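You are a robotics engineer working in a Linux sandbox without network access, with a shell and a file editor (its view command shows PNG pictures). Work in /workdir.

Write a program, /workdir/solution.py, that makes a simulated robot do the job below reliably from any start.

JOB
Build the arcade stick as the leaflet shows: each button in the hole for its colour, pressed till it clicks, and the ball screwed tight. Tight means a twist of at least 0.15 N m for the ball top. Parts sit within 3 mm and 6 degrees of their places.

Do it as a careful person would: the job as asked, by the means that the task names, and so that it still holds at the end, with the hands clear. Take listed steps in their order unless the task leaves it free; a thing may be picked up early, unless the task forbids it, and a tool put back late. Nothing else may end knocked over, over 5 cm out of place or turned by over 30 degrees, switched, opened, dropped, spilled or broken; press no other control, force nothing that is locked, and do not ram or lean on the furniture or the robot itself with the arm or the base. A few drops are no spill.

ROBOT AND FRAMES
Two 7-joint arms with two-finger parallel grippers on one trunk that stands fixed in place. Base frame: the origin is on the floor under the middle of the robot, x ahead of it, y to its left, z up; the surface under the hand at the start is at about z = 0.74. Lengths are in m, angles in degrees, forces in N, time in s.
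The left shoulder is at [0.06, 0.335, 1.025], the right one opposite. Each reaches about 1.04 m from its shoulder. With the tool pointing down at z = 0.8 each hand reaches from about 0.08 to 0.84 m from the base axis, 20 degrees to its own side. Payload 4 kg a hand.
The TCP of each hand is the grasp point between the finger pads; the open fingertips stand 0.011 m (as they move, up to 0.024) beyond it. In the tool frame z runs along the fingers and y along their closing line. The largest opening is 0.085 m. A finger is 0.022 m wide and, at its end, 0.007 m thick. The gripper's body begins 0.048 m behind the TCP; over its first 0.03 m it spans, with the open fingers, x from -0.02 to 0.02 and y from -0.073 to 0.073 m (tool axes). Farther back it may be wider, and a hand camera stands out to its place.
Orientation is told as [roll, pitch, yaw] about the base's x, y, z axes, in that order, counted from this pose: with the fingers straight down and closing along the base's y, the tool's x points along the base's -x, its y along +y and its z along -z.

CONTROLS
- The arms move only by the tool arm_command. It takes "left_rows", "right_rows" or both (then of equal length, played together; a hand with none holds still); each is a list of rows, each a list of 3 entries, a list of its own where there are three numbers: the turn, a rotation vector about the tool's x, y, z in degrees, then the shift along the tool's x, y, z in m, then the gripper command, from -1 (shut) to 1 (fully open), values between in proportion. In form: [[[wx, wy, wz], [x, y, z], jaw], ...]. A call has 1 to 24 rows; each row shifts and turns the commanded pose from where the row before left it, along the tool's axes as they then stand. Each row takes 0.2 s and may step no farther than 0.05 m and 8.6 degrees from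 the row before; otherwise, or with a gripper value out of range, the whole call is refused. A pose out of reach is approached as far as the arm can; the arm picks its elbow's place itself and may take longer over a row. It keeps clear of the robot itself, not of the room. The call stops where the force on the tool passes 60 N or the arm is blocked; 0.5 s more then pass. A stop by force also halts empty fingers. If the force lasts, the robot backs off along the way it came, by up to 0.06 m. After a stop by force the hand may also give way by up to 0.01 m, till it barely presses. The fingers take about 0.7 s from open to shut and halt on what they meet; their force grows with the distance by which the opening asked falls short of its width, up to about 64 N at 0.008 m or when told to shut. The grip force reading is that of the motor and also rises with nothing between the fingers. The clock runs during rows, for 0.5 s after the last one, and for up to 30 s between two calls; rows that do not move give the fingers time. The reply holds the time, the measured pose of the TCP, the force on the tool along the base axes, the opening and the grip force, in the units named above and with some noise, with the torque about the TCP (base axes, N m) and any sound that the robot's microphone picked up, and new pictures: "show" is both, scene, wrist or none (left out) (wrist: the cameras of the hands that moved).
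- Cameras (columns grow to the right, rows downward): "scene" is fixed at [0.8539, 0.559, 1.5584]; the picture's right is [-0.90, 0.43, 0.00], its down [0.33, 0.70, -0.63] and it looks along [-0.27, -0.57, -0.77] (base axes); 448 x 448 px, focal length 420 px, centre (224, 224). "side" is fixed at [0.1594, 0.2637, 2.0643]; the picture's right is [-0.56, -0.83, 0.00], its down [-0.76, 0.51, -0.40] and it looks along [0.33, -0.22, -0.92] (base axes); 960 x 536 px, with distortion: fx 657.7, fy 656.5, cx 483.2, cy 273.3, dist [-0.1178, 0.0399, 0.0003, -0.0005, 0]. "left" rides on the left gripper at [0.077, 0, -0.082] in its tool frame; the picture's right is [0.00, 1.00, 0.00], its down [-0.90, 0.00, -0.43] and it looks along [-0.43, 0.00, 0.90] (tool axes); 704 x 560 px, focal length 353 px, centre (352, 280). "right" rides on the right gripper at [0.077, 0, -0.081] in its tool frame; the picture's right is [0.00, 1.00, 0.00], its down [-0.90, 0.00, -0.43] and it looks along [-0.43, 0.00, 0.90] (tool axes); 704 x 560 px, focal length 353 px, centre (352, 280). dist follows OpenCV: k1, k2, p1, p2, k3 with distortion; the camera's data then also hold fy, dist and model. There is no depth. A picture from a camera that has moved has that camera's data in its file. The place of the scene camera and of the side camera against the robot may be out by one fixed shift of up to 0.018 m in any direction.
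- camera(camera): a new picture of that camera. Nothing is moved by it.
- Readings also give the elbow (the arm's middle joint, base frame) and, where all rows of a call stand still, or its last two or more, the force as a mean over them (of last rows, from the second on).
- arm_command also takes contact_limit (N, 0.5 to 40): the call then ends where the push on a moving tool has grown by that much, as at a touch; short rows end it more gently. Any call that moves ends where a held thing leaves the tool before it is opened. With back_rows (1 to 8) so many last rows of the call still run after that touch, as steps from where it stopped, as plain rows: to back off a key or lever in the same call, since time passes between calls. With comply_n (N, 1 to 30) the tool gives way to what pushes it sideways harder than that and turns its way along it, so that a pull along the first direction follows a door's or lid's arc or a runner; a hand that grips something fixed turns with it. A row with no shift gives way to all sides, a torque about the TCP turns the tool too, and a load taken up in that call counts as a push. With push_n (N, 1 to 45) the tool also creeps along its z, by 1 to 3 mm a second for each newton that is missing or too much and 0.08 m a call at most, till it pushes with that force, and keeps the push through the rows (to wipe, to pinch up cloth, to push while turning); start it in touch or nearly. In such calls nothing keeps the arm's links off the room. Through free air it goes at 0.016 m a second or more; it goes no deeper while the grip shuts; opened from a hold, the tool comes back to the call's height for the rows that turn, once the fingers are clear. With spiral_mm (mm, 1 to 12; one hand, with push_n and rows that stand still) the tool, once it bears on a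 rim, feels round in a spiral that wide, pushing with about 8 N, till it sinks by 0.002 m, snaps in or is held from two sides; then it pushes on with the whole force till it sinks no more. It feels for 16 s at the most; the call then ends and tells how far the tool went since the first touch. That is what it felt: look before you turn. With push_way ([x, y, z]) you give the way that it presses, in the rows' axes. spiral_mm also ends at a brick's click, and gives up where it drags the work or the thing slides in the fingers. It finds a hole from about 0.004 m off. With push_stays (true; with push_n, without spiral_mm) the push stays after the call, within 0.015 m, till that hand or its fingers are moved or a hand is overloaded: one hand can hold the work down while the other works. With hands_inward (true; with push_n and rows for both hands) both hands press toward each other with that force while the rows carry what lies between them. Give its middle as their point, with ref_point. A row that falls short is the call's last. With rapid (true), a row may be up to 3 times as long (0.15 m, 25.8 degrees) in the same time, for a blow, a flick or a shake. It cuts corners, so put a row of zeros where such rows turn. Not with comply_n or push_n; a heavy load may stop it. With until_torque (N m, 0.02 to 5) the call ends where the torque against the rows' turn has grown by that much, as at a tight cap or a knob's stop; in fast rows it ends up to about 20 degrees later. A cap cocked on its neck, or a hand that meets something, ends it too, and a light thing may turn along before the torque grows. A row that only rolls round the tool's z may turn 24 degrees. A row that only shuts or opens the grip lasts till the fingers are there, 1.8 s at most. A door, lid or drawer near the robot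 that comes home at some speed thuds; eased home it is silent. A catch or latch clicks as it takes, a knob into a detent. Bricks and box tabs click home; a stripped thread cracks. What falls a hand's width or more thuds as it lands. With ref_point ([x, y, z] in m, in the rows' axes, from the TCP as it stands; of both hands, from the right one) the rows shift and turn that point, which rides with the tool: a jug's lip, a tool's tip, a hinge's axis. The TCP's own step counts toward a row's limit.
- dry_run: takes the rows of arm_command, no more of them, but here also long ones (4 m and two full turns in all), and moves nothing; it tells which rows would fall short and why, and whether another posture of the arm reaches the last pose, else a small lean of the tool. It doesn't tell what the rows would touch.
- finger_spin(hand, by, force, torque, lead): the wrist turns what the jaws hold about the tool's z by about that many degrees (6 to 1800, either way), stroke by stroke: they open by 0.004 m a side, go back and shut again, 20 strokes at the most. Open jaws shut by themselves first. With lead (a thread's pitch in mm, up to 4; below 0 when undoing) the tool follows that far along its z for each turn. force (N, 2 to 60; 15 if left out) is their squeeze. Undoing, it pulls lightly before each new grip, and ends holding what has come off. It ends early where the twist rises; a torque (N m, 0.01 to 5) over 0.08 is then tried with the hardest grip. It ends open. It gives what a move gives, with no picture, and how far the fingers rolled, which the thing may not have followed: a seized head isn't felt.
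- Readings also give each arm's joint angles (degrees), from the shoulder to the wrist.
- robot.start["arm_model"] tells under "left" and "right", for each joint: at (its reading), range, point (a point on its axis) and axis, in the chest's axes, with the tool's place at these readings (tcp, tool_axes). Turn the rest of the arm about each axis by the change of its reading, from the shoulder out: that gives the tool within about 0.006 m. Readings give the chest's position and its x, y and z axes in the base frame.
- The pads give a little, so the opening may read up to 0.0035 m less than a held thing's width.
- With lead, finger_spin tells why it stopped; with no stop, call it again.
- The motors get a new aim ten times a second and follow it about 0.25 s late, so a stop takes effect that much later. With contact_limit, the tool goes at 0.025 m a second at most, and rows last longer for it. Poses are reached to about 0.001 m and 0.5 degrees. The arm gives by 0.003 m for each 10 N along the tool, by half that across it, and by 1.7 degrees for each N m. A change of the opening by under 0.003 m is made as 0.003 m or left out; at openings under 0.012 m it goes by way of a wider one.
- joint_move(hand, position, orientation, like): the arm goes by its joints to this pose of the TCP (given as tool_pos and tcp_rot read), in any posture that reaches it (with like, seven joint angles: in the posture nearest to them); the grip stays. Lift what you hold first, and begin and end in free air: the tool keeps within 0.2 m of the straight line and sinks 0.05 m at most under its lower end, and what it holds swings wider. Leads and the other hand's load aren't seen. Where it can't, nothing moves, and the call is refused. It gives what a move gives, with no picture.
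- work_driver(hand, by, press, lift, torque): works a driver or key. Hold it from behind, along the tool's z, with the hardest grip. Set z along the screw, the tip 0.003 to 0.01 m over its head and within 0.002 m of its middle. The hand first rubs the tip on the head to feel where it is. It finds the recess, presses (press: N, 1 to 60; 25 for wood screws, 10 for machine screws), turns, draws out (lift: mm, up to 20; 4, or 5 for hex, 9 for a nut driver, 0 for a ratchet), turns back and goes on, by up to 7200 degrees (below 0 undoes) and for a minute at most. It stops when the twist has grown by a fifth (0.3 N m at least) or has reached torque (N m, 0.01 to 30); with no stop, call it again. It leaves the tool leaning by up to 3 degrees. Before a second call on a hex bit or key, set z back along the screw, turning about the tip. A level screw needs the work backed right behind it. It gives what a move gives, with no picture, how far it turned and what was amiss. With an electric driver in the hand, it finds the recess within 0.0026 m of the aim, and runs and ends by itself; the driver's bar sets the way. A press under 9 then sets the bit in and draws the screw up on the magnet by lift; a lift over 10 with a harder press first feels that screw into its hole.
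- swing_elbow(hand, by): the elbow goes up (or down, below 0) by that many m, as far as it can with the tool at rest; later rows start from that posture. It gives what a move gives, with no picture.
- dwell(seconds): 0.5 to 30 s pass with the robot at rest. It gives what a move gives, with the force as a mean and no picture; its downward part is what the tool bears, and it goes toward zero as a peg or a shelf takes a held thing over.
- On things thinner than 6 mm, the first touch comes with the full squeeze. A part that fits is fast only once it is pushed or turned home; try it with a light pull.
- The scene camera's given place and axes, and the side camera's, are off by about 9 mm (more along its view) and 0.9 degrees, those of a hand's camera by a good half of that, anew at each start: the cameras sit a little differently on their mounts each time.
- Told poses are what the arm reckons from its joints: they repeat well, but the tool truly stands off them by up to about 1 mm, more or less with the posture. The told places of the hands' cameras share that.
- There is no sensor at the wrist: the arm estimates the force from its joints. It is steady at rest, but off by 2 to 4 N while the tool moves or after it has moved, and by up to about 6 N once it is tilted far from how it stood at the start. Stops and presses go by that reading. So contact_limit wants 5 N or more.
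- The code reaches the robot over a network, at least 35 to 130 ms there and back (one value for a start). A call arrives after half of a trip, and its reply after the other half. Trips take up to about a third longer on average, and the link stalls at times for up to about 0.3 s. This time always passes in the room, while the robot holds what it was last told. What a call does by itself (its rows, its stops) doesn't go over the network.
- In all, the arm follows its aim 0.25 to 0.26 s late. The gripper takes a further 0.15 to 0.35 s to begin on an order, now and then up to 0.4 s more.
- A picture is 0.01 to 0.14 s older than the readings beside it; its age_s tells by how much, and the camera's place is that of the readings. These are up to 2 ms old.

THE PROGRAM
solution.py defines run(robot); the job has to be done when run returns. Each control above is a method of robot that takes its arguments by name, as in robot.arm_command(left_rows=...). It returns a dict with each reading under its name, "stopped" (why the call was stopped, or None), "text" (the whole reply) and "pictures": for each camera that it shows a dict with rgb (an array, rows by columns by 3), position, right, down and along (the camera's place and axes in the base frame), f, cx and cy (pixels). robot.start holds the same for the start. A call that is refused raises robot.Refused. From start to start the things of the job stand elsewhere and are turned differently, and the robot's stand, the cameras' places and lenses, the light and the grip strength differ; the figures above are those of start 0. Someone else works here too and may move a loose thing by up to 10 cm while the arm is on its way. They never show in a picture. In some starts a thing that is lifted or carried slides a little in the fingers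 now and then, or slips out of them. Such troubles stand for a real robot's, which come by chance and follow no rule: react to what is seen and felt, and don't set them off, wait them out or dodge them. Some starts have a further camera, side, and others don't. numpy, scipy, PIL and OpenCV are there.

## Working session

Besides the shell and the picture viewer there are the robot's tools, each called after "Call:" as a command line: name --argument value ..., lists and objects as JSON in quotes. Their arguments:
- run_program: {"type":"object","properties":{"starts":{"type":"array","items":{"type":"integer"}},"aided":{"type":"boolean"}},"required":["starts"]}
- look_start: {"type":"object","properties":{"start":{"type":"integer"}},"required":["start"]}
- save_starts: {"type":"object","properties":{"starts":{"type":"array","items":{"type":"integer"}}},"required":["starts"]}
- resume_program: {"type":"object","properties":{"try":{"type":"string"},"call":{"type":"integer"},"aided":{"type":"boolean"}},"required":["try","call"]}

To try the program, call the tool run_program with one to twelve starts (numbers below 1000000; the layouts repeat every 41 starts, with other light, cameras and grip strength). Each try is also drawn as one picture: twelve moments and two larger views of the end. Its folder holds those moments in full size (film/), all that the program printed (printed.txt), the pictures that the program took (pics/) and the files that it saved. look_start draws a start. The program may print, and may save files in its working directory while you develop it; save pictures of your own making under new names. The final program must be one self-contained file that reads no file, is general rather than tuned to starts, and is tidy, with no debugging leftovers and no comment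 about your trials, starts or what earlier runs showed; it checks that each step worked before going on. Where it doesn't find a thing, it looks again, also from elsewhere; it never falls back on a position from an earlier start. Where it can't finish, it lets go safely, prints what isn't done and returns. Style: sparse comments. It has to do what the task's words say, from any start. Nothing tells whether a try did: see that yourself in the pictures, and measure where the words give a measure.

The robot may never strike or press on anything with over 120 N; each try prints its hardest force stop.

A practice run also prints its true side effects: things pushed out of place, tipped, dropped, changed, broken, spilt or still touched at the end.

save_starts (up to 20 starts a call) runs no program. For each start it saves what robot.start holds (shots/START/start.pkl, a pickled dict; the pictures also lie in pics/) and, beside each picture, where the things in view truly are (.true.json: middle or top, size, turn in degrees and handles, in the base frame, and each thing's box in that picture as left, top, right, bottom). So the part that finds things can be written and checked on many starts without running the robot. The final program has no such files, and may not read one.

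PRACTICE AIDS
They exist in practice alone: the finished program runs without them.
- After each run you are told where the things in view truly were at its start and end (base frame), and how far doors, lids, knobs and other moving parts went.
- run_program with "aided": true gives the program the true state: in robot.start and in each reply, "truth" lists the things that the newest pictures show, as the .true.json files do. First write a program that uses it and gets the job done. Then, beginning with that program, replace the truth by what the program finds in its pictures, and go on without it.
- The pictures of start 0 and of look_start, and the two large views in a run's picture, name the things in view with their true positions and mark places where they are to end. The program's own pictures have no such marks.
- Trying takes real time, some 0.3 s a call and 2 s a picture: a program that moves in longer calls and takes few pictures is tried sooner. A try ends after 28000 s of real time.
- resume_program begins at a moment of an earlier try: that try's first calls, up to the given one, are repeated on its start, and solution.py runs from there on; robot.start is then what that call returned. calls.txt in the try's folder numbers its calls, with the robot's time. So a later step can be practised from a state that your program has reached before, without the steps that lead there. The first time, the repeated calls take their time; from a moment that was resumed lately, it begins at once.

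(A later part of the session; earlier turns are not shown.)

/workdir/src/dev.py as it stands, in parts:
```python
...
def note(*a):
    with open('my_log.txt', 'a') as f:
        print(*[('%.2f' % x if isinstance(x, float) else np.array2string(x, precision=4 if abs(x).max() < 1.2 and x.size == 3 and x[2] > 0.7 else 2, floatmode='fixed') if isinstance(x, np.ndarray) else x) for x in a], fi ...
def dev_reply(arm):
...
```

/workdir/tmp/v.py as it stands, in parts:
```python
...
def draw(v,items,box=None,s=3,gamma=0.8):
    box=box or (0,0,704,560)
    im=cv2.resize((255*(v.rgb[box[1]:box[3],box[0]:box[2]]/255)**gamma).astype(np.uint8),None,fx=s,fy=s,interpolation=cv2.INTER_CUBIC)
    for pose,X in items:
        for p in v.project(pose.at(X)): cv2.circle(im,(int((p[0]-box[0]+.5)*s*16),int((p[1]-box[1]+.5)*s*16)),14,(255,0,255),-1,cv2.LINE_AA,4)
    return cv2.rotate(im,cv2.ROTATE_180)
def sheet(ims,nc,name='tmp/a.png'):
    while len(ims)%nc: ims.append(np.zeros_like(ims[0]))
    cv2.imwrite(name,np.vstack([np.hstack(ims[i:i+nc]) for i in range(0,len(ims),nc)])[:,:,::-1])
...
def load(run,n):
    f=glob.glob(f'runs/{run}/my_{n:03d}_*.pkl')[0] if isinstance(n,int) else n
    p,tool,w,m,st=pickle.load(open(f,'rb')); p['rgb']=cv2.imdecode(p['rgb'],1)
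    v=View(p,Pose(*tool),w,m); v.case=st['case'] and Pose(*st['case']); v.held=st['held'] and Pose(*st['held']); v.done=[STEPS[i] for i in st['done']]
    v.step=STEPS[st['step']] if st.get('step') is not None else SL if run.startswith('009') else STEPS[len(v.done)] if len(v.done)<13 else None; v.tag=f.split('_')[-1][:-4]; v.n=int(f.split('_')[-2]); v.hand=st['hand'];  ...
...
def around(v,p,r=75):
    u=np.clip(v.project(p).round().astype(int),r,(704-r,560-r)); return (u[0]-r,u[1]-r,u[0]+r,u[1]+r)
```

```bash
cd /workdir; cat src/e_job.py
```

```text
Step = namedtuple('Step', 'kind colour hole hand')
STEPS = ([Step(SMALL, 'white', 8, 'left'), Step(SMALL, 'orange', 9, 'left')]
         + [Step(BIG, colour, hole, 'right') for hole, colour in
            enumerate(('blue', 'yellow', 'green', 'red', 'green', 'red', 'blue', 'yellow'))]
         + [Step(SLEEVE, 'black', None, 'left'), Step(WASHER, 'black', None, 'left'), Step(BALL, 'red', None, 'left')])

# Where a hand looks, ahead and out to its own side: for its tray, and over the whole table.
TRAY_LOOKOUTS = ((0.63, 0.28), (0.6, 0.19), (0.62, 0.4), (0.75, 0.3))
TABLE_LOOKOUTS = ((0.72, 0.22), (0.45, 0.22), (0.45, -0.08), (0.7, -0.08))

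# The way in, from where the part is last looked at: its foot's height over the panel and its offset ahead
# (mm), and its tilt. The washer fits the loose sleeve closely, so its near side is hooked over the rim first.
INTO_HOLE = ((8, 0, 0), (5, 0, 0), (3, 0, 0), (1.2, 0, 0))
ONTO_SHAFT = ((44, 0, 0), (41, 0, 0), (39, 0, 0), (37.2, 0, 0))
OVER_SLEEVE = ((44, -1.5, 15), (31, -1.8, 15), (27.4, -1.8, 15), (27.4, 0.7, 15), (25.5, 0.4, 8), (23.5, 0, 0))
APPROACHES = {BIG: INTO_HOLE, SMALL: INTO_HOLE, SLEEVE: ONTO_SHAFT, WASHER: OVER_SLEEVE, BALL: ONTO_SHAFT}


def named(step):
    return f'{step.colour} {step.kind.name}' + (f' in hole {step.hole + 1}' if step.hole is not None else '')


class Job:
    def __init__(self, robot):
        self.arms = {name: Arm(robot, name) for name in ('left', 'right')}
        self.arm = self.arms['right']
        self.case = None
        self.done, self.before = [], {}
        self.held = self.grasp = None
        self.begin_step()

    def begin_step(self):
        self.placed = self.fallen = False
        self.last_place, self.decoys, self.failed = None, [], []

    def seat(self, step, above=0.0):
        place = SHAFT if step.hole is None else HOLES[step.hole]
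        return self.case.at(place) + UP * (step.kind.seat + step.kind.foot + above)

    def fitted(self):
        """The shaft, then the parts that are in place."""
        return [(POST, Pose(self.case.at(SHAFT), np.eye(3)))] + [
            (step.kind, Pose(self.seat(step), np.eye(3))) for step in self.done]

    def filled(self):
        return [step.hole for step in self.done]

    # The case

    def take_up(self, hand):
        if self.arm.name != hand:
            self.arm.park()
            self.arm = self.arms[hand]
        if self.case is None:
            self.find_case()
        if not self.arm.mount.any():
            self.calibrate()
        if hand not in self.before:
            self.before[hand] = list(self.overviews())

    def find_case(self):
        arm = self.arm
        for x, y in ((0.65, 0.05), (0.62, -0.05), (0.62, 0.15), (0.75, 0.05), (0.52, 0.05)):
            arm.travel(arm.vantage(np.array([x, y, PANEL_Z]), 0.25, 35))
            view = arm.look('case')
            case, share = fit_case(view, search_case(view), self.filled(), view.hidden())
            note('case', case.p, heading(case.R[:, 0]), share)  #DEV
            if share > 0.55:
                self.case = levelled(case)
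                return
        raise Trouble('the case was not found')

    def calibrate(self):
        arm, views = self.arm, []
        arm.opening = OPEN
        for x, y, height, twist in ((0, 0.05, 0.2, 20), (-0.05, 0, 0.14, 75), (0, 0, 0.15, 135), (0, -0.05, 0.13, 25)):
            arm.travel(arm.vantage(self.case.p + (x, y, 0), height, twist))
            views.append(arm.look('calib'))
        mount, case, share = calibrate(views, levelled(self.case), self.filled(), self.fitted())
        if share < 0.75:
            self.case = None
            raise Trouble('the panel could not be measured')
        offset = Pose(finger_offset(views), np.eye(3))
        arm.mount, arm.offset, arm.aim, self.case = mount, offset, arm.aim.then(offset), case
        note('calib', case.p, heading(case.R[:, 0]), share, mount[:3] * 1000, np.degrees(mount[3:]), offset.p * 1000, DEV['fingers'])  #DEV

    def track_case(self, view, part):
        case, share = fit_case(view, self.case, self.filled(), view.hidden(self.fitted() + [part]))
        note('  track', (case.p - self.case.p) * 1000, share)  #DEV
        if share < 0.5:
            self.case = None
            raise Trouble('the case is not where it was')
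        self.case = case

    # Finding parts

    def sight(self, view, point=None):
        """A view with the mask of what hides a loose part, the case too where the part is beside it."""
        hidden = view.hidden(self.fitted()[1:])
        if point is not None and not over(self.case, point):
            view.cover(hidden, self.case.at(grid(*[(-half, half) for half in CASE_HALF], (TABLE_Z - PANEL_Z, 0))), 1)
        return view, hidden

    def standing_parts(self, view):
        """The parts that stand in the trays, with no two in one place."""
        parts = []
        found = [part for kind, colour in {step[:2] for step in STEPS[len(self.done):] if step.hand == self.arm.name}
                 for part in spot(*self.sight(view), kind, colour, self.case)]
        for part in sorted(found, key=lambda part: -part.score):
            if all(norm(part.pose.p[:2] - other.pose.p[:2]) > 0.022 for other in parts):
                parts.append(part)
        note('  seen', ' '.join('%s/%s(%.3f,%.3f)%.2f' % (p.kind.name[:3], p.colour[:3], *p.pose.p[:2], p.score) for p in parts))  #DEV
        return parts

    def is_decoy(self, point):
        return any(norm(point[:2] - decoy[:2]) < 0.015 for decoy in self.decoys)

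    def survey(self, step):
        """Looks over the tray. Gives, picture by picture, the wanted parts' poses, all parts seen and close views."""
        arm = self.arm
        for x, y in TRAY_LOOKOUTS:
            arm.travel(arm.vantage(np.array([x, arm.side * y, TRAY_Z]), 0.19, 20))
            parts = self.standing_parts(arm.look('survey'))
            yield [part.pose for part in parts if part[:2] == step[:2] and not self.is_decoy(part.pose.p)], parts, []

    def overviews(self):
        arm = self.arm
        arm.opening = OPEN
        for x, y in TABLE_LOOKOUTS:
            arm.travel(arm.vantage(np.array([x, arm.side * y, TABLE_Z]), 0.28, 20))
            yield arm.look('overview')

    def search(self, step):
        """Like the survey, for a part that may lie in any way: where it was last, then where the table has changed."""
        if self.last_place is not None and not self.is_decoy(self.last_place):
            yield self.inspect(step, self.last_place)
        for view, before in zip(self.overviews(), self.before[self.arm.name]):
            places = newcomers(*self.sight(view), before, step.colour, self.case)
            note('  fresh', *places, DEV['weights'])  #DEV
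            for place in places:
                if not self.is_decoy(place):
                    yield self.inspect(step, place)

    def inspect(self, step, point):
        arm, sights = self.arm, []
        self.decoys.append(point)
        for pose in filter(arm.reaches, (arm.vantage(point, 0.13, twist, 0.03) for twist in (20, 90, 160))):
            arm.travel(pose)
            sights.append(self.sight(arm.look('inspect'), point))
        poses = examine(sights, step.kind, step.colour, self.case, point)
        note('  examined', [(p.p.round(4), round(lean(p.R[:, 2])), round(heading(p.R[:, 2]))) for p in poses], max([s for _, s in DEV['fits']], default=0))  #DEV
        if poses or not sights:
            self.last_place = poses[0].p if poses else point
        return poses, self.standing_parts(sights[0][0]) if poses else [], [view for view, _ in sights]

    def bare_spot(self):
        """The place on the table near the robot that shows the fewest edges."""
        arm = self.arm
        arm.travel(arm.vantage(np.array([0.42, 0.25 * arm.side, TABLE_Z]), 0.24, 90))
        view = arm.look('bare')
        edges = np.maximum(view.clutter, view.hidden())
        disc = np.vstack([radius * ring(48) for radius in np.arange(0.002, 0.06, 0.002)])
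        spots = [spot for spot in grid((0.38, 0.41, 0.44), arm.side * np.arange(0.1, 0.37, 0.03), [TABLE_Z])
                 if not over(self.case, spot, 0.07)]
        return min(spots, key=lambda spot: edges[view.pixels(view.project(spot + disc))].mean()
                   + 0.01 * abs(spot[1]))

    def doubts(self, grasp, views):
        """A cost for grasps like those that failed, and for fingertips that come down on a rim or a cable."""
        failures = sum(norm(grasp.tool.toward(tool) * (20, 20, 0, 1, 1, 1)) < 0.4 for tool in self.failed)
        points = grasp.tool.at(gripper_points(grasp.width + SPARE))
        low = points[points[:, 2] < TRAY_Z + 0.007]
        clutter = np.min([view.clutter_at(low) for view in views], axis=0) if views else []
        return 25 * (failures + max(clutter, default=0))

    def plans(self, step, pose, parts, views):
        arm, kind = self.arm, step.kind
        others = [(part.kind, part.pose) for part in parts if norm(part.pose.p[:2] - pose.p[:2]) > 0.02]
        choices = [grasp._replace(cost=grasp.cost + self.doubts(grasp, views))
                   for grasp in grasps(arm, kind, pose, others + self.fitted(), self.case)]
        if not upright(pose):
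            return list(set_downs(arm, kind, choices, self.bare_spot(), self.fitted(), self.case)) if choices else []
        ways = placings(arm, kind, self.seat(step), self.fitted(), self.case)
        return [Plan(grasp.cost + ways[grasp.tilt][0], grasp, ways[grasp.tilt][1], None)
                for grasp in choices if grasp.tilt in ways]

    def choose(self, step):
        self.arm.opening = OPEN
        looks = [self.survey(step), self.search(step)]
        for poses, parts, views in chain(*reversed(looks) if self.fallen else looks):
            plans = [plan for pose in poses for plan in self.plans(step, pose, parts, views)]
            if plans:
                return min(plans, key=lambda plan: plan.cost)
        self.decoys.clear()
        raise Trouble('it was not found within reach')

    # Handling

    def close_look(self, step, pose):
        view, hidden = sight = self.sight(self.arm.look('pre'), pose.p)
        floor, shifts = floor_under(self.case, pose.p), grid(*[np.arange(-16, 17)] * 2)
        shift = shifts[outline_scores(view, step.kind, pose, shifts, floor).argmax()]
        guess = Pose(view.on_level(view.project(pose.p) + shift, pose.p[2]), pose.R)
        seen, score = likeness([sight], step.kind, guess, spread((3, 3, 0.05), (0.05,) * 3), (3, 2), floor)
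        note('  near', (seen.p - pose.p) * 1000, score)  #DEV
        if score < 0.75:
            self.decoys.append(pose.p)
            raise Trouble('it is no longer where it was')
        return sight, seen

    def fetch(self, step, grasp):
        arm, kind = self.arm, step.kind
        self.failed.append(grasp.tool)
        arm.opening = grasp.width + SPARE
        arm.travel(at_carry_height(grasp.tool))
        far, part = self.close_look(step, grasp.part)
        if not arm.lower(grasp.tool.shifted(part.p - grasp.part.p + UP * 0.03), 0.025, 15):
            raise Trouble('the hand met something')
        near, part = self.close_look(step, part)
        self.last_place, self.decoys = part.p, []
        # A glossy ball's outline tells its height worse than the surface under it does.
        sigma = spread((3, 3, 0.1 if kind is BALL else 3), (0.01,) * 3)
        part, _ = fit_part([far, near], kind, part, sigma, (4, 3, 2, 1.5), floor_under(self.case, part.p))
        note('  both', (part.p - grasp.part.p) * 1000, part.p, _)  #DEV
        tool = grasp.tool.shifted(part.p - grasp.part.p)
        arm.move(tool.shifted(UP * 0.027))
        if not arm.lower(tool, 0.005, 8) and arm.pose.p[2] > tool.p[2] + 0.002:
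            raise Trouble('the fingers met something')
        width = arm.close_on(grasp.width, grasp.width if kind is BALL else SQUEEZE, 1 if upright(part) else 5)
        note('  grip', arm.width * 1000, arm.reading('gripper_force'), arm.reading('wrist_force'))  #DEV
        self.held, self.grasp = arm.pose.inverse().then(part), grasp._replace(tool=tool, width=width)
        self.check_hold()
        arm.move(arm.aim.shifted(UP * 0.024), step=0.008)
        arm.rise(CARRY_Z)
        self.check_hold()
        self.failed.pop()
        self.last_place = None

    def holds_it(self):
        return abs(self.arm.width - self.grasp.width) < 0.0035

    def check_hold(self):
        if not self.holds_it():
            raise Trouble('it is not between the fingers')

    def put_down(self, tool):
        arm = self.arm
        arm.travel(at_carry_height(tool))
        arm.move(tool.shifted(UP * 0.025), step=0.025)
        arm.lower(tool.shifted(-UP * 0.002), 0.004, 6)
        self.last_place = arm.pose.then(self.held).p
        self.release()

    def release(self):
        self.arm.grip(self.grasp.width + 0.004)
        self.held = None
        self.arm.move(self.arm.aim.shifted(UP * 0.03), step=0.01)

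    def let_go(self):
        """After a trouble: puts a held part back, or notes that it has left the fingers."""
        arm = self.arm
        if self.held is not None and self.holds_it():
            self.put_down(self.grasp.tool)
        elif self.held is not None:
            self.held, self.fallen = None, True
        if arm.width > arm.opening + 0.002:
            arm.grip(arm.width + SPARE)

    def measure_held(self, view, kind, floor=-1.0):
        """Finds the part in the fingers; where it fits badly, it may have slid or turned in them."""
        sights, was = [(view, view.hidden(fingers=False))], view.tool.then(self.held)
        sigma = spread((0.15, 0.3, 2), (0.2, 2 if kind is not BALL else 0.01, 0.01))
        part, score = likeness(sights, kind, was, sigma, (4, 2, 1.5), floor)
        first = score  #DEV
        if score < 1.05:
            turns = [0] if kind is BALL else np.arange(-3, 4) / 8
            nudges = grid([0], [0], np.arange(-0.006, 0.0061, 0.0015), [0], turns, [0])
            guess = max((was.nudged(x) for x in nudges), key=lambda at: outline_scores(view, kind, at, [(0, 0)], floor))
            other, better = likeness(sights, kind, guess, sigma * (3, 1, 1, 1, 2, 1), (6, 4, 2, 1.5), floor)
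            if better > score + 0.2:
                part, score = other, better
        change = was.inverse().then(part)  #DEV
        note('  held', change.p * 1000, Rotation.from_matrix(change.R).as_rotvec(degrees=True)[:2], first, score)  #DEV
        self.held = view.tool.inverse().then(part)
        return part

    def holding(self, step, yaw, foot, ahead=0.0, tilt=0.0):
        """The tool's pose that has the held part over its place, its foot this high over the panel."""
        point = self.seat(step, foot - step.kind.seat) + ahead * attitude(yaw)[:, 0]
        return Pose(point, attitude(yaw, tilt)).then(self.held.inverse())

    def foot_height(self, kind):
        """How high the highest point of the held part's foot is over the panel."""
        foot = self.arm.pose.then(self.held).at(min(kind.stack[0, 0], 0.008) * ring(12) - kind.foot * UP)
        return foot[:, 2].max() - self.case.p[2]

    def sight_in(self, kind):
        view = self.arm.look('low')
        self.check_hold()
        self.track_case(view, (kind, self.measure_held(view, kind)))

    def insert(self, step, yaw):
        arm, kind = self.arm, step.kind
        start, *way = [(foot / 1000, ahead / 1000, tilt) for foot, ahead, tilt in APPROACHES[kind]]
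        arm.travel(at_carry_height(self.holding(step, yaw, *start)))
        self.sight_in(kind)
        for shift in (0, -0.0005, 0.0005):
            arm.move(self.holding(step, yaw, *start), step=0.015)
            self.sight_in(kind)
            dev_spoil(self)  #DEV
            for foot, ahead, tilt in way:
                arm.move(self.holding(step, yaw, foot, ahead + shift, tilt), step=0.004)
            depth = room(kind, self.holding(step, yaw, start[0]), self.fitted(), self.case)
            goal = self.holding(step, yaw, max(start[0] - depth, kind.seat + 0.002), shift)
            for _ in range(2 if kind in BUTTONS else 1):
                free = arm.lower(goal, 0.003, 7)
                self.check_hold()
                note('  lowered', free, self.foot_height(kind) * 1000, arm.force)  #DEV
                if free or self.foot_height(kind) < kind.caught:
                    break
            else:
                if kind is not WASHER:
                    arm.feel_down(8, 5 if kind is BALL else 3)
            view = arm.look('in')
            self.check_hold()
            part = self.measure_held(view, kind, self.case.p[2] if step.hole is not None else -1.0)
            note('  in', 'lowest', max(start[0] - depth, kind.seat + 0.002) * 1000, 'foot', self.foot_height(kind) * 1000, arm.force, (part.p - self.seat(step))[:2] * 1000)  #DEV
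            if self.foot_height(kind) < kind.caught and norm((part.p - self.seat(step))[:2]) < 0.003:
                return
            arm.move(arm.aim.shifted(UP * (start[0] - self.foot_height(kind))), step=0.005)
        raise Trouble('it did not go in')

    def bring(self, step):
        """Takes the part to its place; a fallen one is first stood up."""
        for _ in range(5):
            plan = self.choose(step)
            note('  plan', plan.cost, 'tilt', plan.grasp.tilt, 'yaw', heading(-plan.grasp.tool.R[:, 0]), 'w', plan.grasp.width * 1000, plan.yaw if plan.set_down is None else (plan.set_down.p, round(lean(plan.set_down.R @ plan.grasp.tool.R.T @ plan.grasp.part.R[:, 2])), round(lean(-plan.set_down.R[:, 2]))))  #DEV
            self.fetch(step, plan.grasp)
            self.arm.sounds.clear()
            if plan.set_down is None:
                return self.insert(step, plan.yaw)
            self.fallen = True
            self.put_down(plan.set_down)
        raise Trouble('it could not be stood up')

    def height_over_seat(self, step):
        """Looks at the part in its place, from other sides if need be; it has to be there."""
        arm, kind = self.arm, step.kind
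        for twist in (None, 30, 110):
            if twist or norm(arm.pose.p - self.seat(step)) > 0.1:
                arm.travel(arm.vantage(self.seat(step), 0.1, twist or 70))
            view = arm.look('placed')
            self.track_case(view, (kind, Pose(self.seat(step), np.eye(3))))
            part, score = likeness([(view, view.hidden())], kind, Pose(self.seat(step, 0.001), np.eye(3)),
                                   spread((0.3, 0.3, 3), (3, 3, 0.01)), (8, 4, 2, 1.5), self.case.p[2] + 0.0005)
            height = part.p[2] - self.seat(step)[2]
            note('  placed', (part.p - self.seat(step)) * 1000, lean(part.R[:, 2]), score, arm.sounds)  #DEV
            if score > (0.75 if step.colour == 'black' else 1.15) and height < (0.0025 if step.colour == 'black' else 0.008):
                return height
        self.placed, self.fallen = False, True
        raise Trouble('it is not seen in its place')

    def press(self, step):
        """Pushes the button down with the shut fingers till it clicks."""
        arm, cap = self.arm, self.seat(step) + UP * step.kind.top
        for tilt in TILTS:
            R = attitude(arm.yaws(cap)[0], tilt) @ DOWNWARD
            tool = Pose(cap - R @ (0.009 if tilt else 0, 0, tip_reach(0)), R)
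            if arm.reaches(tool.shifted(UP * 0.045)):
                break
        arm.opening = 0.0
        arm.move(tool.shifted(UP * 0.04))
        self.height_over_seat(step)
        arm.move(tool.shifted(UP * 0.04), tool.shifted(UP * 0.015), step=0.015)
        arm.lower(tool.shifted(-UP * 0.004), 0.003, 6)
        rest = arm.force
        log = []  #DEV
        for _ in range(12):
            push = arm.force - rest
            if arm.heard('snap') or push[2] > 48:
                break
            arm.attempt(arm.aim.shifted(push * (0.0002, 0.0002, 0) - UP * 0.005), step=0.003)
            log.append((arm.force - rest).round().astype(int).tolist() + [round(float(arm.pose.p[2] - tool.p[2]) * 1000, 1)])  #DEV
        note('  press', tilt, log, arm.sounds)  #DEV
        arm.move(tool.shifted(UP * 0.04), step=0.01)
        if not arm.heard('snap') and self.height_over_seat(step) > 0.0005:
            raise Trouble('it did not click')

    def screw(self, step):
        """Turns the ball about the shaft stroke by stroke; the tool leans only as far as the reach needs."""
        arm, centre = self.arm, self.seat(step, 0.002)
        bearing = arm.bearing(centre)

        def around(turns):
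            return [Pose(centre - R @ (0, 0, tip_reach(BALL.width) - 0.008), R) for R in turns]

        for tilt in TILTS:
            half = 52.5 if tilt < 10 else 37.5
            stroke = [attitude(bearing + yaw, tilt) @ attitude(arm.side * (half + 22)) @ DOWNWARD
                      for yaw in np.arange(half, -half - 1, -7.5)]
            if all(arm.reaches(pose) for pose in around(stroke)):
                break
        note('  strokes', len(stroke), tilt)  #DEV
        arm.grip(BALL.width + SPARE)
        if norm(arm.pose.p - centre) > 0.025:
            arm.travel(around(stroke)[0].shifted(UP * 0.04))
        halts = 0
        for _ in range(40):
            arm.move(*around(arm.turns_to(stroke[0])))
            arm.grip(0.0)
            self.check_hold()
            start = arm.pose
            free = arm.attempt(*[pose.shifted(-0.001 * UP) for pose in around(stroke[1:])], until_torque=0.3)
            self.check_hold()
            turned = abs(heading(arm.pose.then(start.inverse()).R[:, 0]))
            note('  stroke', free, turned, arm.reading('wrist_torque'), arm.force, arm.reading('gripper_force'), (pivot(start, arm.pose, centre[2]) - centre) * 1000, arm.sounds)  #DEV
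            if free:
                centre = (centre + pivot(start, arm.pose, centre[2])) / 2
            arm.grip(BALL.width + SPARE)
            halts = halts + 1 if turned < 25 else 0
            if halts == 2:
                arm.move(arm.aim.shifted(UP * 0.03), step=0.01)
                return
        raise Trouble('it did not come tight')

    def carry_out(self, step):
        note('STEP', named(step), 't', self.arm.reply['clock'], 'call', DEV['calls'], 'look', DEV['looks'] + 1)  #DEV
        DEV['step'] = step  #DEV
        if self.placed:
            self.height_over_seat(step)
        else:
            self.bring(step)
            self.placed, self.held = True, None
            if step.kind is not BALL:
                self.release()
        if step.kind in BUTTONS:
            return self.press(step)
        if step.kind is BALL:
            self.screw(step)
        if self.height_over_seat(step) > 0.0025:
            raise Trouble('it stands too high')

    def complete(self, step):
        """Tries a step a few times, in the end with the other hand too."""
        self.begin_step()
        other = 'left' if step.hand == 'right' else 'right'
        for hand in [step.hand] * 5 + [other] * 2:
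            try:
                self.let_go()
                self.take_up(hand)
                self.carry_out(step)
                self.done.append(step)
                return True
            except Trouble as trouble:
                note('TROUBLE', trouble)  #DEV
                print(f'The {named(step)}: {trouble}.')
        return False

    def finish(self):
        for _ in range(3):
            try:
                self.let_go()
                return self.arm.park()
            except Trouble as trouble:
                print(f'Drawing back: {trouble}.')


def run(robot):
    job = Job(robot)
    dev_resume(job)  #DEV
    for step in STEPS[len(job.done):]:
        if not job.complete(step):
            break
    job.finish()
    for step in STEPS[len(job.done):]:
        print(f'Not done: the {named(step)}.')
```

```bash
cd /workdir; sed -i 's/abs(x).max() < 1.2/abs(x).max(initial=0) < 1.2/' src/dev.py; cp -r src tmp/src_024; for s in 22 28; do echo "== $s"; cut -c1-230 runs/024_start$s/my_log.txt | grep -v '^ look' | head -50; done; cat tmp/v.py
```

```text
== 22
LOTTERY [0, 10, 11, 12] {0: 0.47106155240702774, 12: 0.43040678993616166}
case [0.6533 0.1189 0.7950] -8.42 1.00
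calib [0.6510 0.1204 0.7950] -8.16 0.99 [ 0.03 -1.52 -0.68] [ 0.03  0.33 -0.09] [ 1.41 -0.94  0.30] 1.00
STEP white small button in hole 9 t 37.30 call 30 look 10
  seen dus/bla(0.673,0.398)1.96 sle/bla(0.668,0.459)1.93 bal/red(0.626,0.317)1.49 sma/whi(0.588,0.456)1.23
  plan 0.20 tilt 0 yaw 32.88 w 26.80 5.59
  near [ 0.23 -0.02 -0.00] 1.41
  near [ 0.45 -0.01  0.01] 1.50
  both [-0.04 -0.42  1.44] [0.5883 0.4554 0.7649] 0.80
  grip 26.90 40.70 [1.7, 0.7, 3.6]
DROP white small button in hole 9 [0.5675 0.3394 0.8829] [' thud']
TROUBLE dropped on purpose
STEP white small button in hole 9 t 59.60 call 46 look 13
  fresh [0.5574 0.2593 0.7530] [0.5869 0.4679 0.7530] [0.5935 0.4450 0.7530] [0.22 0.00 0.00]
  examined [(array([0.56, 0.26, 0.75]), 84, 34)] 1.12
  seen bal/red(0.628,0.317)1.84
  plan 87.47 tilt 0 yaw 94.31 w 33.11 (array([0.37, 0.16, 0.77]), 86, 4)
  near [ 0.70  0.65 -0.56] 0.95
  near [-1.56 -5.80  0.61] 0.46
TROUBLE it is no longer where it was
STEP white small button in hole 9 t 88.20 call 67 look 20
  fresh [0.5580 0.2595 0.7530] [0.5867 0.4675 0.7530] [0.5939 0.4452 0.7530] [0.23 0.00 0.00]
  examined [] 0.53
  examined [] 0
  fresh [0.5544 0.2611 0.7530] [0.5814 0.4526 0.7530] [0.29 0.00]
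== 28
LOTTERY [0, 10, 11, 12] {0: 0.9548704492568925, 12: 0.4828059376130129}
case [0.6751 0.0687 0.7950] -87.72 1.00
calib [0.6765 0.0671 0.7950] -87.41 1.00 [-0.71  0.62  0.35] [ 0.01 -0.09 -0.42] [-1.67 -0.11  0.76] 1.00
STEP white small button in hole 9 t 52.90 call 31 look 10
  seen sle/bla(0.746,0.405)1.92 bal/red(0.743,0.268)1.87 dus/bla(0.746,0.345)1.80 sma/whi(0.667,0.408)1.10
  plan 0.20 tilt 0 yaw 26.86 w 26.80 7.91
  near [ 0.31 -0.15 -0.00] 1.59
  near [ 0.02 -0.13  0.01] 1.55
  both [-0.0005 -0.4146  0.7732] [0.6667 0.4076 0.7643] 0.87
  grip 26.30 31.50 [-0.7, 1.2, 2.3]
DROP white small button in hole 9 [0.7419 0.1979 0.8825] [' thud']
TROUBLE dropped on purpose
STEP white small button in hole 9 t 75.50 call 47 look 13
  fresh [0.6851 0.2341 0.7530] [0.6624 0.3967 0.7530] [0.37 0.00]
  examined [(array([0.69, 0.23, 0.75]), 82, 21)] 1.30
  seen bal/red(0.744,0.268)1.92
  plan 77.70 tilt -4 yaw 90.63 w 32.09 (array([0.43, 0.16, 0.77]), 84, 8)
  near [-0.82  2.71  2.78] 0.93
  near [ 1.26 -2.15 -2.89] 0.42
TROUBLE it is no longer where it was
STEP white small button in hole 9 t 105.80 call 68 look 20
  fresh [0.6850 0.2332 0.7530] [0.6637 0.3964 0.7530] [0.37 0.00]
  examined [] 0.47
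  fresh [0.6866 0.2356 0.7530] [0.33]
import pickle,sys,time,json,glob
DEV={}
exec(open('/workdir/src/a_core.py').read()); exec(open('/workdir/src/b_view.py').read())
np.set_printoptions(precision=2,suppress=True,linewidth=170)
def tool_of(l,h): return Pose(np.array(l[h+'_tool_pos']),Rotation.from_euler('xyz',l[h+'_tcp_rot'],degrees=True).as_matrix()@DOWNWARD)
def old(run,name,h,mount=np.zeros(6)):
    p,l,t=pickle.load(open(f'runs/{run}/my_{name}.pkl','rb'))
    v=View(p,tool_of(l,h),l[h+'_width'],mount); v.truth=t; return v
def shot(s,h):
    l=pickle.load(open(f'shots/{s}/start.pkl','rb')); v=View(l['pictures'][h],tool_of(l,h),l[h+'_width'],np.zeros(6))
    v.truth=json.load(open(f'shots/{s}/pics/000_{h}.true.json'))['things']; return v
def draw(v,items,box=None,s=3,gamma=0.8):
    box=box or (0,0,704,560)
    im=cv2.resize((255*(v.rgb[box[1]:box[3],box[0]:box[2]]/255)**gamma).astype(np.uint8),None,fx=s,fy=s,interpolation=cv2.INTER_CUBIC)
    for pose,X in items:
        for p in v.project(pose.at(X)): cv2.circle(im,(int((p[0]-box[0]+.5)*s*16),int((p[1]-box[1]+.5)*s*16)),14,(255,0,255),-1,cv2.LINE_AA,4)
    return cv2.rotate(im,cv2.ROTATE_180)
def sheet(ims,nc,name='tmp/a.png'):
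    while len(ims)%nc: ims.append(np.zeros_like(ims[0]))
    cv2.imwrite(name,np.vstack([np.hstack(ims[i:i+nc]) for i in range(0,len(ims),nc)])[:,:,::-1])
exec(open('/workdir/src/c_arm.py').read()); exec(open('/workdir/src/d_plan.py').read()); exec(open('/workdir/src/e_job.py').read())
SL=STEPS[10]
def note(*a): print(*a)
def load(run,n):
    f=glob.glob(f'runs/{run}/my_{n:03d}_*.pkl')[0] if isinstance(n,int) else n
    p,tool,w,m,st=pickle.load(open(f,'rb')); p['rgb']=cv2.imdecode(p['rgb'],1)
    v=View(p,Pose(*tool),w,m); v.case=st['case'] and Pose(*st['case']); v.held=st['held'] and Pose(*st['held']); v.done=[STEPS[i] for i in st['done']]
    v.step=STEPS[st['step']] if st.get('step') is not None else SL if run.startswith('009') else STEPS[len(v.done)] if len(v.done)<13 else None; v.tag=f.split('_')[-1][:-4]; v.n=int(f.split('_')[-2]); v.hand=st['hand']; v.call=st['call']; v.run=run; v.truth=st.get('truth'); return v
def views(run,*tags): return [load(run,f) for f in sorted(glob.glob(f'runs/{run}/my_[0-9]*.pkl')) if f.split('_')[-1][:-4] in tags]
def around(v,p,r=75):
    u=np.clip(v.project(p).round().astype(int),r,(704-r,560-r)); return (u[0]-r,u[1]-r,u[0]+r,u[1]+r)
```

```bash
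cd /workdir; cat > tmp/t30.py <<'E'
exec(open('tmp/v.py').read())
ims=[]
for run,P in (('024_start22',(0.559,0.258,0.755)),('024_start28',(0.685,0.232,0.755))):
    for n in range(14,20):
        v=load(run,n); print(run,n,v.tag,v.tool.p)
        if v.tag=='bare': continue
        ims.append(draw(v,[],around(v,np.array(P),80),2))
sheet(ims,5)
E
python tmp/t30.py; grep -v '^ look' runs/024_start31/my_log.txt | cut -c1-200 | head -70
```

```text
024_start22 14 inspect [0.53 0.25 0.9 ]
024_start22 15 inspect [0.55 0.23 0.9 ]
024_start22 16 inspect [0.58 0.25 0.9 ]
024_start22 17 bare [0.42 0.24 0.98]
024_start22 18 pre [0.56 0.26 0.88]
024_start22 19 pre [0.56 0.26 0.8 ]
024_start28 14 inspect [0.66 0.23 0.9 ]
024_start28 15 inspect [0.68 0.2  0.9 ]
024_start28 16 inspect [0.71 0.22 0.9 ]
024_start28 17 bare [0.42 0.24 0.98]
024_start28 18 pre [0.68 0.23 0.88]
024_start28 19 pre [0.68 0.24 0.8 ]
LOTTERY [0, 2, 10] {0: 0.3107666476569779, 2: 0.3760417161670708, 10: 0.8037096994097779}
case [ 0.5858 -0.0266  0.7975] 167.22 0.98
calib [ 0.5921 -0.0228  0.7950] 167.53 1.00 [2.66 3.20 4.79] [-0.17  0.13 -0.27] [-0.05  1.64 -0.15] 1.00
STEP white small button in hole 9 t 36.20 call 30 look 10
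  seen sle/bla(0.650,0.351)1.87 sma/whi(0.571,0.364)1.19
  plan 2.12 tilt 16 yaw 23.24 w 26.80 -15.82
  near [ 0.08 -0.21  0.00] 1.35
  near [-0.34 -0.20  0.01] 1.51
  both [-0.18 -0.35 -0.01] [0.5710 0.3636 0.7635] 0.74
  grip 26.80 30.90 [-2.1, -0.4, -2.8]
DROP white small button in hole 9 [0.6057 0.2125 0.8830] [' thud']
TROUBLE dropped on purpose
STEP white small button in hole 9 t 57.10 call 46 look 13
  fresh [0.6321 0.2881 0.7530] [0.6098 0.3704 0.7530] [0.6332 0.3204 0.7530] [0.6111 0.3883 0.7530] [0.16 0.15 0.11 0.10 0.06 0.00 0.00]
  examined [] 0.84
  examined [(array([0.6 , 0.38, 0.76]), 83, -175)] 1.40
  seen sle/bla(0.650,0.351)1.86
  plan 12.67 tilt -48 yaw -174.81 w 26.80 (array([0.4 , 0.18, 0.77]), 3, 32)
  near [-0.17  0.61 -0.85] 1.07
  near [ 0.08 -0.33  0.50] 1.04
  both [-0.52  0.40  2.31] [0.6019 0.3824 0.7595] 0.65
TROUBLE the fingers met something
STEP white small button in hole 9 t 104.00 call 78 look 23
  examined [(array([0.6 , 0.38, 0.76]), 83, -174)] 1.32
  seen sle/bla(0.650,0.351)1.87
  plan 30.33 tilt 32 yaw 15.89 w 28.37 (array([0.42, 0.2 , 0.77]), 10, 48)
  near [-0.67  0.39  0.07] 1.55
  near [0.00 0.09 0.15] 1.40
  both [-1.07  0.35  0.50] [0.6014 0.3824 0.7577] 0.81
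  grip 26.50 19.50 [-2.3, -0.1, -3.8]
  examined [(array([0.41, 0.19, 0.76]), 0, -12)] 1.28
  seen sma/whi(0.413,0.189)1.16
  plan 2.12 tilt 16 yaw -2.44 w 26.80 -15.82
  near [-0.28  0.34 -0.00] 1.42
  near [ 0.22  0.09 -0.00] 1.50
  both [-0.33  0.42  0.26] [0.4131 0.1895 0.7604] 0.84
  grip 26.80 31.40 [0.2, 0.7, -0.8]
  held [-0.01  0.14 -0.06] [-0.01 -0.68] 1.34 1.34
  track [ 0.58  0.38 -0.16] 1.00
  held [-0.02  0.38 -0.36] [-0.01  0.75] 1.53 1.53
  track [-0.01  0.11 -0.25] 0.93
  lowered True -12.37 [-1.30 -0.60 -0.20]
  held [ 0.01 -0.19  0.03] [0.01 0.20] 1.53 1.53
  in lowest -11.66 foot -11.63 [-1.30 -0.60 -0.20] [ 0.13 -0.57]
  track [ 0.21 -0.05  0.21] 0.98
  placed [-0.15 -0.33  1.83] 0.31 1.55 []
  press 16 [[-2, 2, 5, 1.4], [-4, 2, 10, 1.3], [-4, 2, 14, 1.2], [-6, 5, 20, 0.1]] [' snap']
calib [ 0.5939 -0.0248  0.7950] 167.58 1.00 [-5.76 -1.96  1.40] [ 0.32 -0.74 -0.30] [-0.52 -0.38  0.61] 1.00
STEP blue button in hole 1 t 252.90 call 183 look 46
  seen but/blu(0.628,-0.233)1.46 but/blu(0.617,-0.356)1.31
  plan 0.20 tilt 0 yaw -9.78 w 32.70 9.63
  near [-0.99 -0.82 -0.00] 1.58
  near [0.31 0.03 0.00] 1.47
  both [-1.16 -0.74  0.69] [ 0.6269 -0.2333  0.7642] 0.82
  grip 32.80 31.00 [2.1, -0.1, 1.4]
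DROP blue button in hole 1 [ 0.6148 -0.1569  0.8826] [' thud']
TROUBLE dropped on purpose
STEP blue button in hole 1 t 273.70 call 199 look 49
  fresh [ 0.6314 -0.1661  0.7530] [0.22]
  examined [(array([ 0.63, -0.16,  0.76]), 82, 81)] 1.35
  seen but/blu(0.616,-0.356)1.54
  plan 36.02 tilt 8 yaw -98.62 w 32.70 (array([ 0.39, -0.17,  0.77]), 18, 56)
  near [ 0.14  0.00 -0.16] 1.36
  near [5.66 0.16 0.24] 0.42
TROUBLE it is no longer where it was
STEP blue button in hole 1 t 300.70 call 220 look 56
  fresh [ 0.6317 -0.1653  0.7530] [0.23]
  fresh [ 0.6331 -0.1635  0.7530] [0.28]
  fresh [ 0.6348 -0.1694  0.7530] [0.29]
  fresh [ 0.6303 -0.1726  0.7530] [0.18]
```

View /workdir/tmp/a.png

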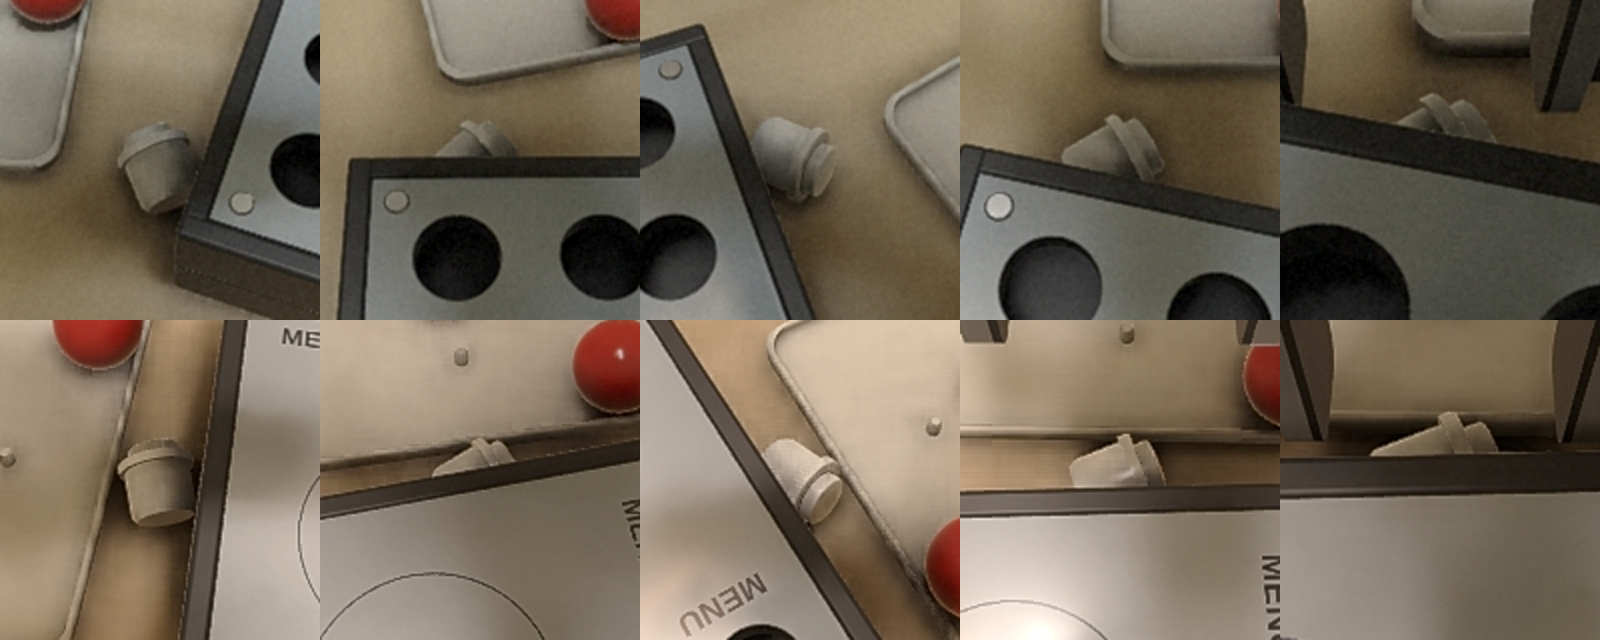

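```bash
cd /workdir; for s in 24 27; do echo "== $s"; cut -c1-200 runs/024_start$s/my_log.txt | grep -v '^ look' | grep -v -e '  track' -e '  held' -e '  seen' -e '^calib' -e '^case' -e ' near ' -e ' lowered' -e '  in ' | head -90; done
```

```text
== 24
LOTTERY [0, 1, 2, 3] {0: 0.527181617203608, 1: 0.42063192623155254, 2: 0.7926079061626605, 3: 0.604736441182121}
STEP white small button in hole 9 t 38.50 call 31 look 10
  plan 0.68 tilt 4 yaw 21.70 w 26.80 4.14
  both [-0.18 -0.70  1.37] [0.6399 0.3516 0.7649] 0.78
  grip 26.90 33.50 [1.5, -2.2, -3.4]
DROP white small button in hole 9 [0.6994 0.2383 0.8830] [' thud']
TROUBLE dropped on purpose
STEP white small button in hole 9 t 60.30 call 47 look 13
  fresh [0.6936 0.3562 0.7530] [0.7061 0.3760 0.7530] [0.6408 0.3339 0.7530] [0.12 0.11 0.03]
  examined [(array([0.7 , 0.36, 0.75]), 131, -109)] 1.37
  plan 47.47 tilt 20 yaw 71.41 w 26.67 (array([0.45, 0.17, 0.77]), 87, 24)
  both [-0.1370 -0.9827  1.1534] [0.7015 0.3629 0.7560] 0.77
TROUBLE the fingers met something
STEP white small button in hole 9 t 92.70 call 70 look 20
  examined [(array([0.7 , 0.36, 0.75]), 131, -109)] 1.41
  plan 67.15 tilt 32 yaw 50.92 w 29.60 (array([0.45, 0.16, 0.77]), 85, 16)
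  both [-0.47 -0.33  0.27] [0.7015 0.3637 0.7550] 0.73
TROUBLE the fingers met something
STEP white small button in hole 9 t 123.30 call 91 look 26
  examined [(array([0.7 , 0.36, 0.75]), 131, -109)] 1.39
  plan 67.31 tilt 8 yaw 51.23 w 29.70 (array([0.45, 0.17, 0.77]), 85, 40)
  both [-0.51 -0.48  1.21] [0.7014 0.3631 0.7561] 0.76
TROUBLE the fingers met something
STEP white small button in hole 9 t 154.90 call 112 look 32
  examined [(array([0.7 , 0.36, 0.76]), 131, -113)] 1.43
  plan 68.78 tilt 0 yaw 87.20 w 29.70 (array([0.46, 0.17, 0.77]), 85, 48)
  both [ 0.09 -0.67  1.50] [0.7025 0.3627 0.7565] 0.86
TROUBLE the fingers met something
STEP white small button in hole 9 t 223.30 call 160 look 46
  examined [(array([0.7 , 0.36, 0.75]), 130, -113)] 1.18
  plan 60.77 tilt -52 yaw -113.15 w 26.72 (array([ 0.44, -0.16,  0.77]), 86, 8)
  both [-0.34  0.01  1.56] [0.6998 0.3623 0.7560] 0.77
TROUBLE the fingers met something
STEP white small button in hole 9 t 255.20 call 180 look 52
  examined [(array([0.7 , 0.36, 0.75]), 129, -113)] 1.16
  plan 86.12 tilt -52 yaw -113.13 w 26.72 (array([ 0.44, -0.16,  0.77]), 85, 8)
  both [-0.17 -0.17  1.92] [0.7010 0.3627 0.7564] 0.81
TROUBLE the fingers met something
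FAILED white small button in hole 9
STEP orange small button in hole 10 t 191.20 call 203 look 58
  plan 1.16 tilt 8 yaw 12.21 w 26.80 1.08
  both [-1.38  0.14  0.51] [0.7293 0.2434 0.7640] 0.81
  grip 26.90 32.60 [-0.3, -1.5, -1.2]
DROP orange small button in hole 10 [0.7396 0.1815 0.8819] []
TROUBLE dropped on purpose
STEP orange small button in hole 10 t 320.60 call 219 look 61
  fresh [0.7391 0.1823 0.7530] [0.25]
  examined [(array([0.74, 0.18, 0.75]), 180, 74)] 1.24
  plan 162.18 tilt -4 yaw 92.47 w 26.80 (array([0.44, 0.16, 0.77]), 176, 0)
TROUBLE it is no longer where it was
STEP orange small button in hole 10 t 350.30 call 240 look 68
  fresh [0.7392 0.1817 0.7530] [0.25]
  fresh [0.7383 0.1800 0.7530] [0.29]
  fresh [0.6930 0.1625 0.8050] [0.18]
  examined [(array([0.74, 0.18, 0.75]), 180, 46)] 1.02
  plan 178.43 tilt -28 yaw 92.48 w 26.80 (array([0.44, 0.16, 0.77]), 172, 20)
TROUBLE the hand met something
STEP orange small button in hole 10 t 392.70 call 267 look 76
  fresh [0.7392 0.1815 0.7530] [0.25]
  fresh [0.7393 0.1796 0.7530] [0.29]
  fresh [0.6928 0.1619 0.8050] [0.18]
  fresh [0.7156 0.1627 0.8050] [0.21]
  examined [(array([0.74, 0.18, 0.75]), 180, -161)] 1.02
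  plan 188.02 tilt -4 yaw 92.49 w 26.80 (array([0.44, 0.16, 0.77]), 176, 0)
TROUBLE it is no longer where it was
STEP orange small button in hole 10 t 433.60 call 298 look 86
  fresh [0.7385 0.1823 0.7530] [0.24]
  fresh [0.7386 0.1801 0.7530] [0.30]
  fresh [0.6928 0.1624 0.8050] [0.18]
  fresh [0.7153 0.1628 0.8050] [0.21]
TROUBLE it was not found within reach
STEP orange small button in hole 10 t 298.60 call 324 look 94
  examined [(array([0.74, 0.18, 0.75]), 180, 72)] 1.21
== 27
LOTTERY [0, 1, 10, 11] {0: 0.9720886125742783, 1: 0.5721876933378609, 11: 0.4399189172875483}
STEP white small button in hole 9 t 35.80 call 29 look 10
  plan 1.16 tilt 8 yaw 33.96 w 26.80 -4.40
TROUBLE it is no longer where it was
STEP white small button in hole 9 t 51.10 call 38 look 13
  plan 1.16 tilt 8 yaw 31.77 w 26.80 -4.40
  both [-0.2309 -0.4177  0.7654] [0.6121 0.4496 0.7643] 0.79
  grip 26.90 38.40 [1.4, -0.3, -0.4]
DROP white small button in hole 9 [0.7187 0.0459 0.8827] []
TROUBLE dropped on purpose
STEP white small button in hole 9 t 77.60 call 55 look 16
  fresh [0.7182 0.1353 0.8050] [0.5616 0.4722 0.7530] [0.5701 0.4502 0.7530] [0.26 0.00 0.00]
  examined [(array([0.72, 0.13, 0.81]), 83, 1)] 1.45
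  plan 48.61 tilt 0 yaw 0.51 w 26.80 (array([0.38, 0.16, 0.77]), 87, 4)
  both [-0.70 -0.20  1.74] [0.7238 0.1335 0.8104] 0.84
  grip 26.90 38.70 [0.3, 0.4, 1.0]
  examined [(array([0.38, 0.16, 0.75]), 83, 94)] 1.32
  plan 19.41 tilt -40 yaw 94.12 w 26.79 (array([0.38, 0.35, 0.77]), 11, 32)
  both [ 0.0349 -0.2680  1.0864] [0.3817 0.1618 0.7544] 0.72
  grip 26.90 42.70 [-1.8, -0.2, -0.2]
  examined [(array([0.38, 0.37, 0.76]), 0, 22)] 1.41
  plan 1.16 tilt 8 yaw 25.80 w 26.80 -4.40
  both [-0.24 -0.20  0.37] [0.3799 0.3673 0.7604] 0.85
  grip 26.90 42.70 [-0.1, -0.3, -0.1]
  placed [-0.02 -0.42  1.24] 0.21 1.62 []
  press 8 [[-2, 1, 5, 0.8], [-3, 2, 11, 0.7], [-4, 2, 17, 0.6], [-5, 3, 22, 0.6], [-5, 3, 27, 0.5], [-5, 4, 30, -0.3]] [' snap']
STEP orange small button in hole 10 t 230.40 call 163 look 38
  plan 0.20 tilt 0 yaw 27.98 w 26.80 -5.65
  both [-0.54 -2.06  1.13] [0.5633 0.4035 0.7646] 0.83
  grip 26.90 38.10 [0.7, -0.3, 0.2]
DROP orange small button in hole 10 [0.6325 0.1931 0.8832] [' thud']
TROUBLE dropped on purpose
STEP orange small button in hole 10 t 254.50 call 180 look 41
  fresh [0.7833 0.2915 0.7530] [0.31]
  examined [(array([0.79, 0.29, 0.75]), 91, -21)] 0.98
  plan 57.22 tilt -8 yaw 158.98 w 26.80 (array([0.39, 0.16, 0.77]), 87, 12)
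  both [ 2.92 -2.40  3.06] [0.7963 0.2834 0.7550] 0.36
TROUBLE the fingers met something
STEP orange small button in hole 10 t 288.00 call 203 look 48
  examined [(array([0.79, 0.3 , 0.75]), 84, 69)] 1.34
  plan 61.39 tilt -32 yaw 158.96 w 28.46 (array([0.37, 0.17, 0.77]), 85, 4)
  both [-0.10 -0.03  3.80] [0.7875 0.2980 0.7570] 0.81
  grip 27.50 32.40 [-0.6, -0.3, 0.9]
  examined [(array([0.38, 0.16, 0.75]), 83, -99)] 1.47
  plan 135.58 tilt 0 yaw 80.71 w 26.77 (array([0.38, 0.37, 0.77]), 87, 4)
  both [-0.06 -0.61  1.72] [0.3804 0.1602 0.7544] 0.89
  grip 26.50 42.90 [0.3, -0.2, 1.2]
  examined [(array([0.38, 0.37, 0.75]), 83, -139)] 1.37
  plan 52.59 tilt 0 yaw 41.22 w 26.80 (array([0.38, 0.16, 0.77]), 83, 0)
  both [-0.14 -0.21  1.27] [0.3791 0.3709 0.7540] 0.95
  grip 26.50 37.60 [1.0, 1.1, 1.7]
  examined [(array([0.38, 0.16, 0.75]), 83, -160)] 1.45
  plan 135.23 tilt 0 yaw 20.00 w 26.80 (array([0.38, 0.37, 0.77]), 83, 0)
  both [-0.56 -0.11  1.30] [0.3794 0.1600 0.7542] 0.88
  grip 26.50 38.00 [-0.3, 0.3, 2.4]
  examined [(array([0.38, 0.37, 0.75]), 83, -153)] 1.35
  plan 50.46 tilt -4 yaw 26.62 w 26.79 (array([0.38, 0.16, 0.77]), 87, 0)
  both [-0.13 -0.23  0.68] [0.3820 0.3716 0.7537] 0.94
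  grip 26.50 42.40 [0.1, 0.9, 0.5]
TROUBLE it could not be stood up
STEP orange small button in hole 10 t 507.20 call 350 look 78
  examined [(array([0.38, 0.16, 0.75]), 83, -159)] 1.43
  plan 136.00 tilt 4 yaw 20.57 w 26.77 (array([0.38, 0.37, 0.77]), 83, 4)
  both [-0.76 -0.16  1.77] [0.3813 0.1598 0.7547] 0.85
  grip 26.90 38.60 [1.3, 0.8, 0.1]
TROUBLE the left arm was stopped: stopped in row 4 (left hand): the held thing left the tool; the commanded pose is now the measured one
STEP orange small button in hole 10 t 542.50 call 375 look 84
```

```bash
cd /workdir; grep -e '  seen' runs/024_start24/my_log.txt | head -4; grep -n 'contact\|touch' runs/024_start24/my_calls.txt | cut -c1-330 | head -5; cat > tmp/t30.py <<'E'
exec(open('tmp/v.py').read())
ims=[]
for run,P,ns in (('024_start24',(0.7015,0.363,0.755),(14,15,16,18,19)),('024_start24',(0.739,0.182,0.755),(62,63,64,66,67))):
    for n in ns:
        v=load(run,n); print(run,n,v.tag,v.tool.p)
        ims.append(draw(v,[],around(v,np.array(P),160),1))
sheet(ims,5)
E
python tmp/t30.py
```

```text
  seen sma/ora(0.729,0.242)1.32 sma/whi(0.640,0.352)1.28
  seen sma/ora(0.728,0.242)1.43
  seen sma/ora(0.728,0.242)1.40
  seen sma/ora(0.728,0.242)1.42
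024_start24 14 inspect [0.67 0.35 0.9 ]
024_start24 15 inspect [0.69 0.33 0.9 ]
024_start24 16 inspect [0.72 0.35 0.9 ]
024_start24 18 pre [0.7  0.36 0.88]
024_start24 19 pre [0.7  0.36 0.81]
024_start24 62 inspect [0.71 0.18 0.9 ]
024_start24 63 inspect [0.73 0.15 0.9 ]
024_start24 64 inspect [0.75 0.17 0.9 ]
024_start24 66 pre [0.74 0.19 0.88]
024_start24 67 pre [0.74 0.19 0.8 ]
```

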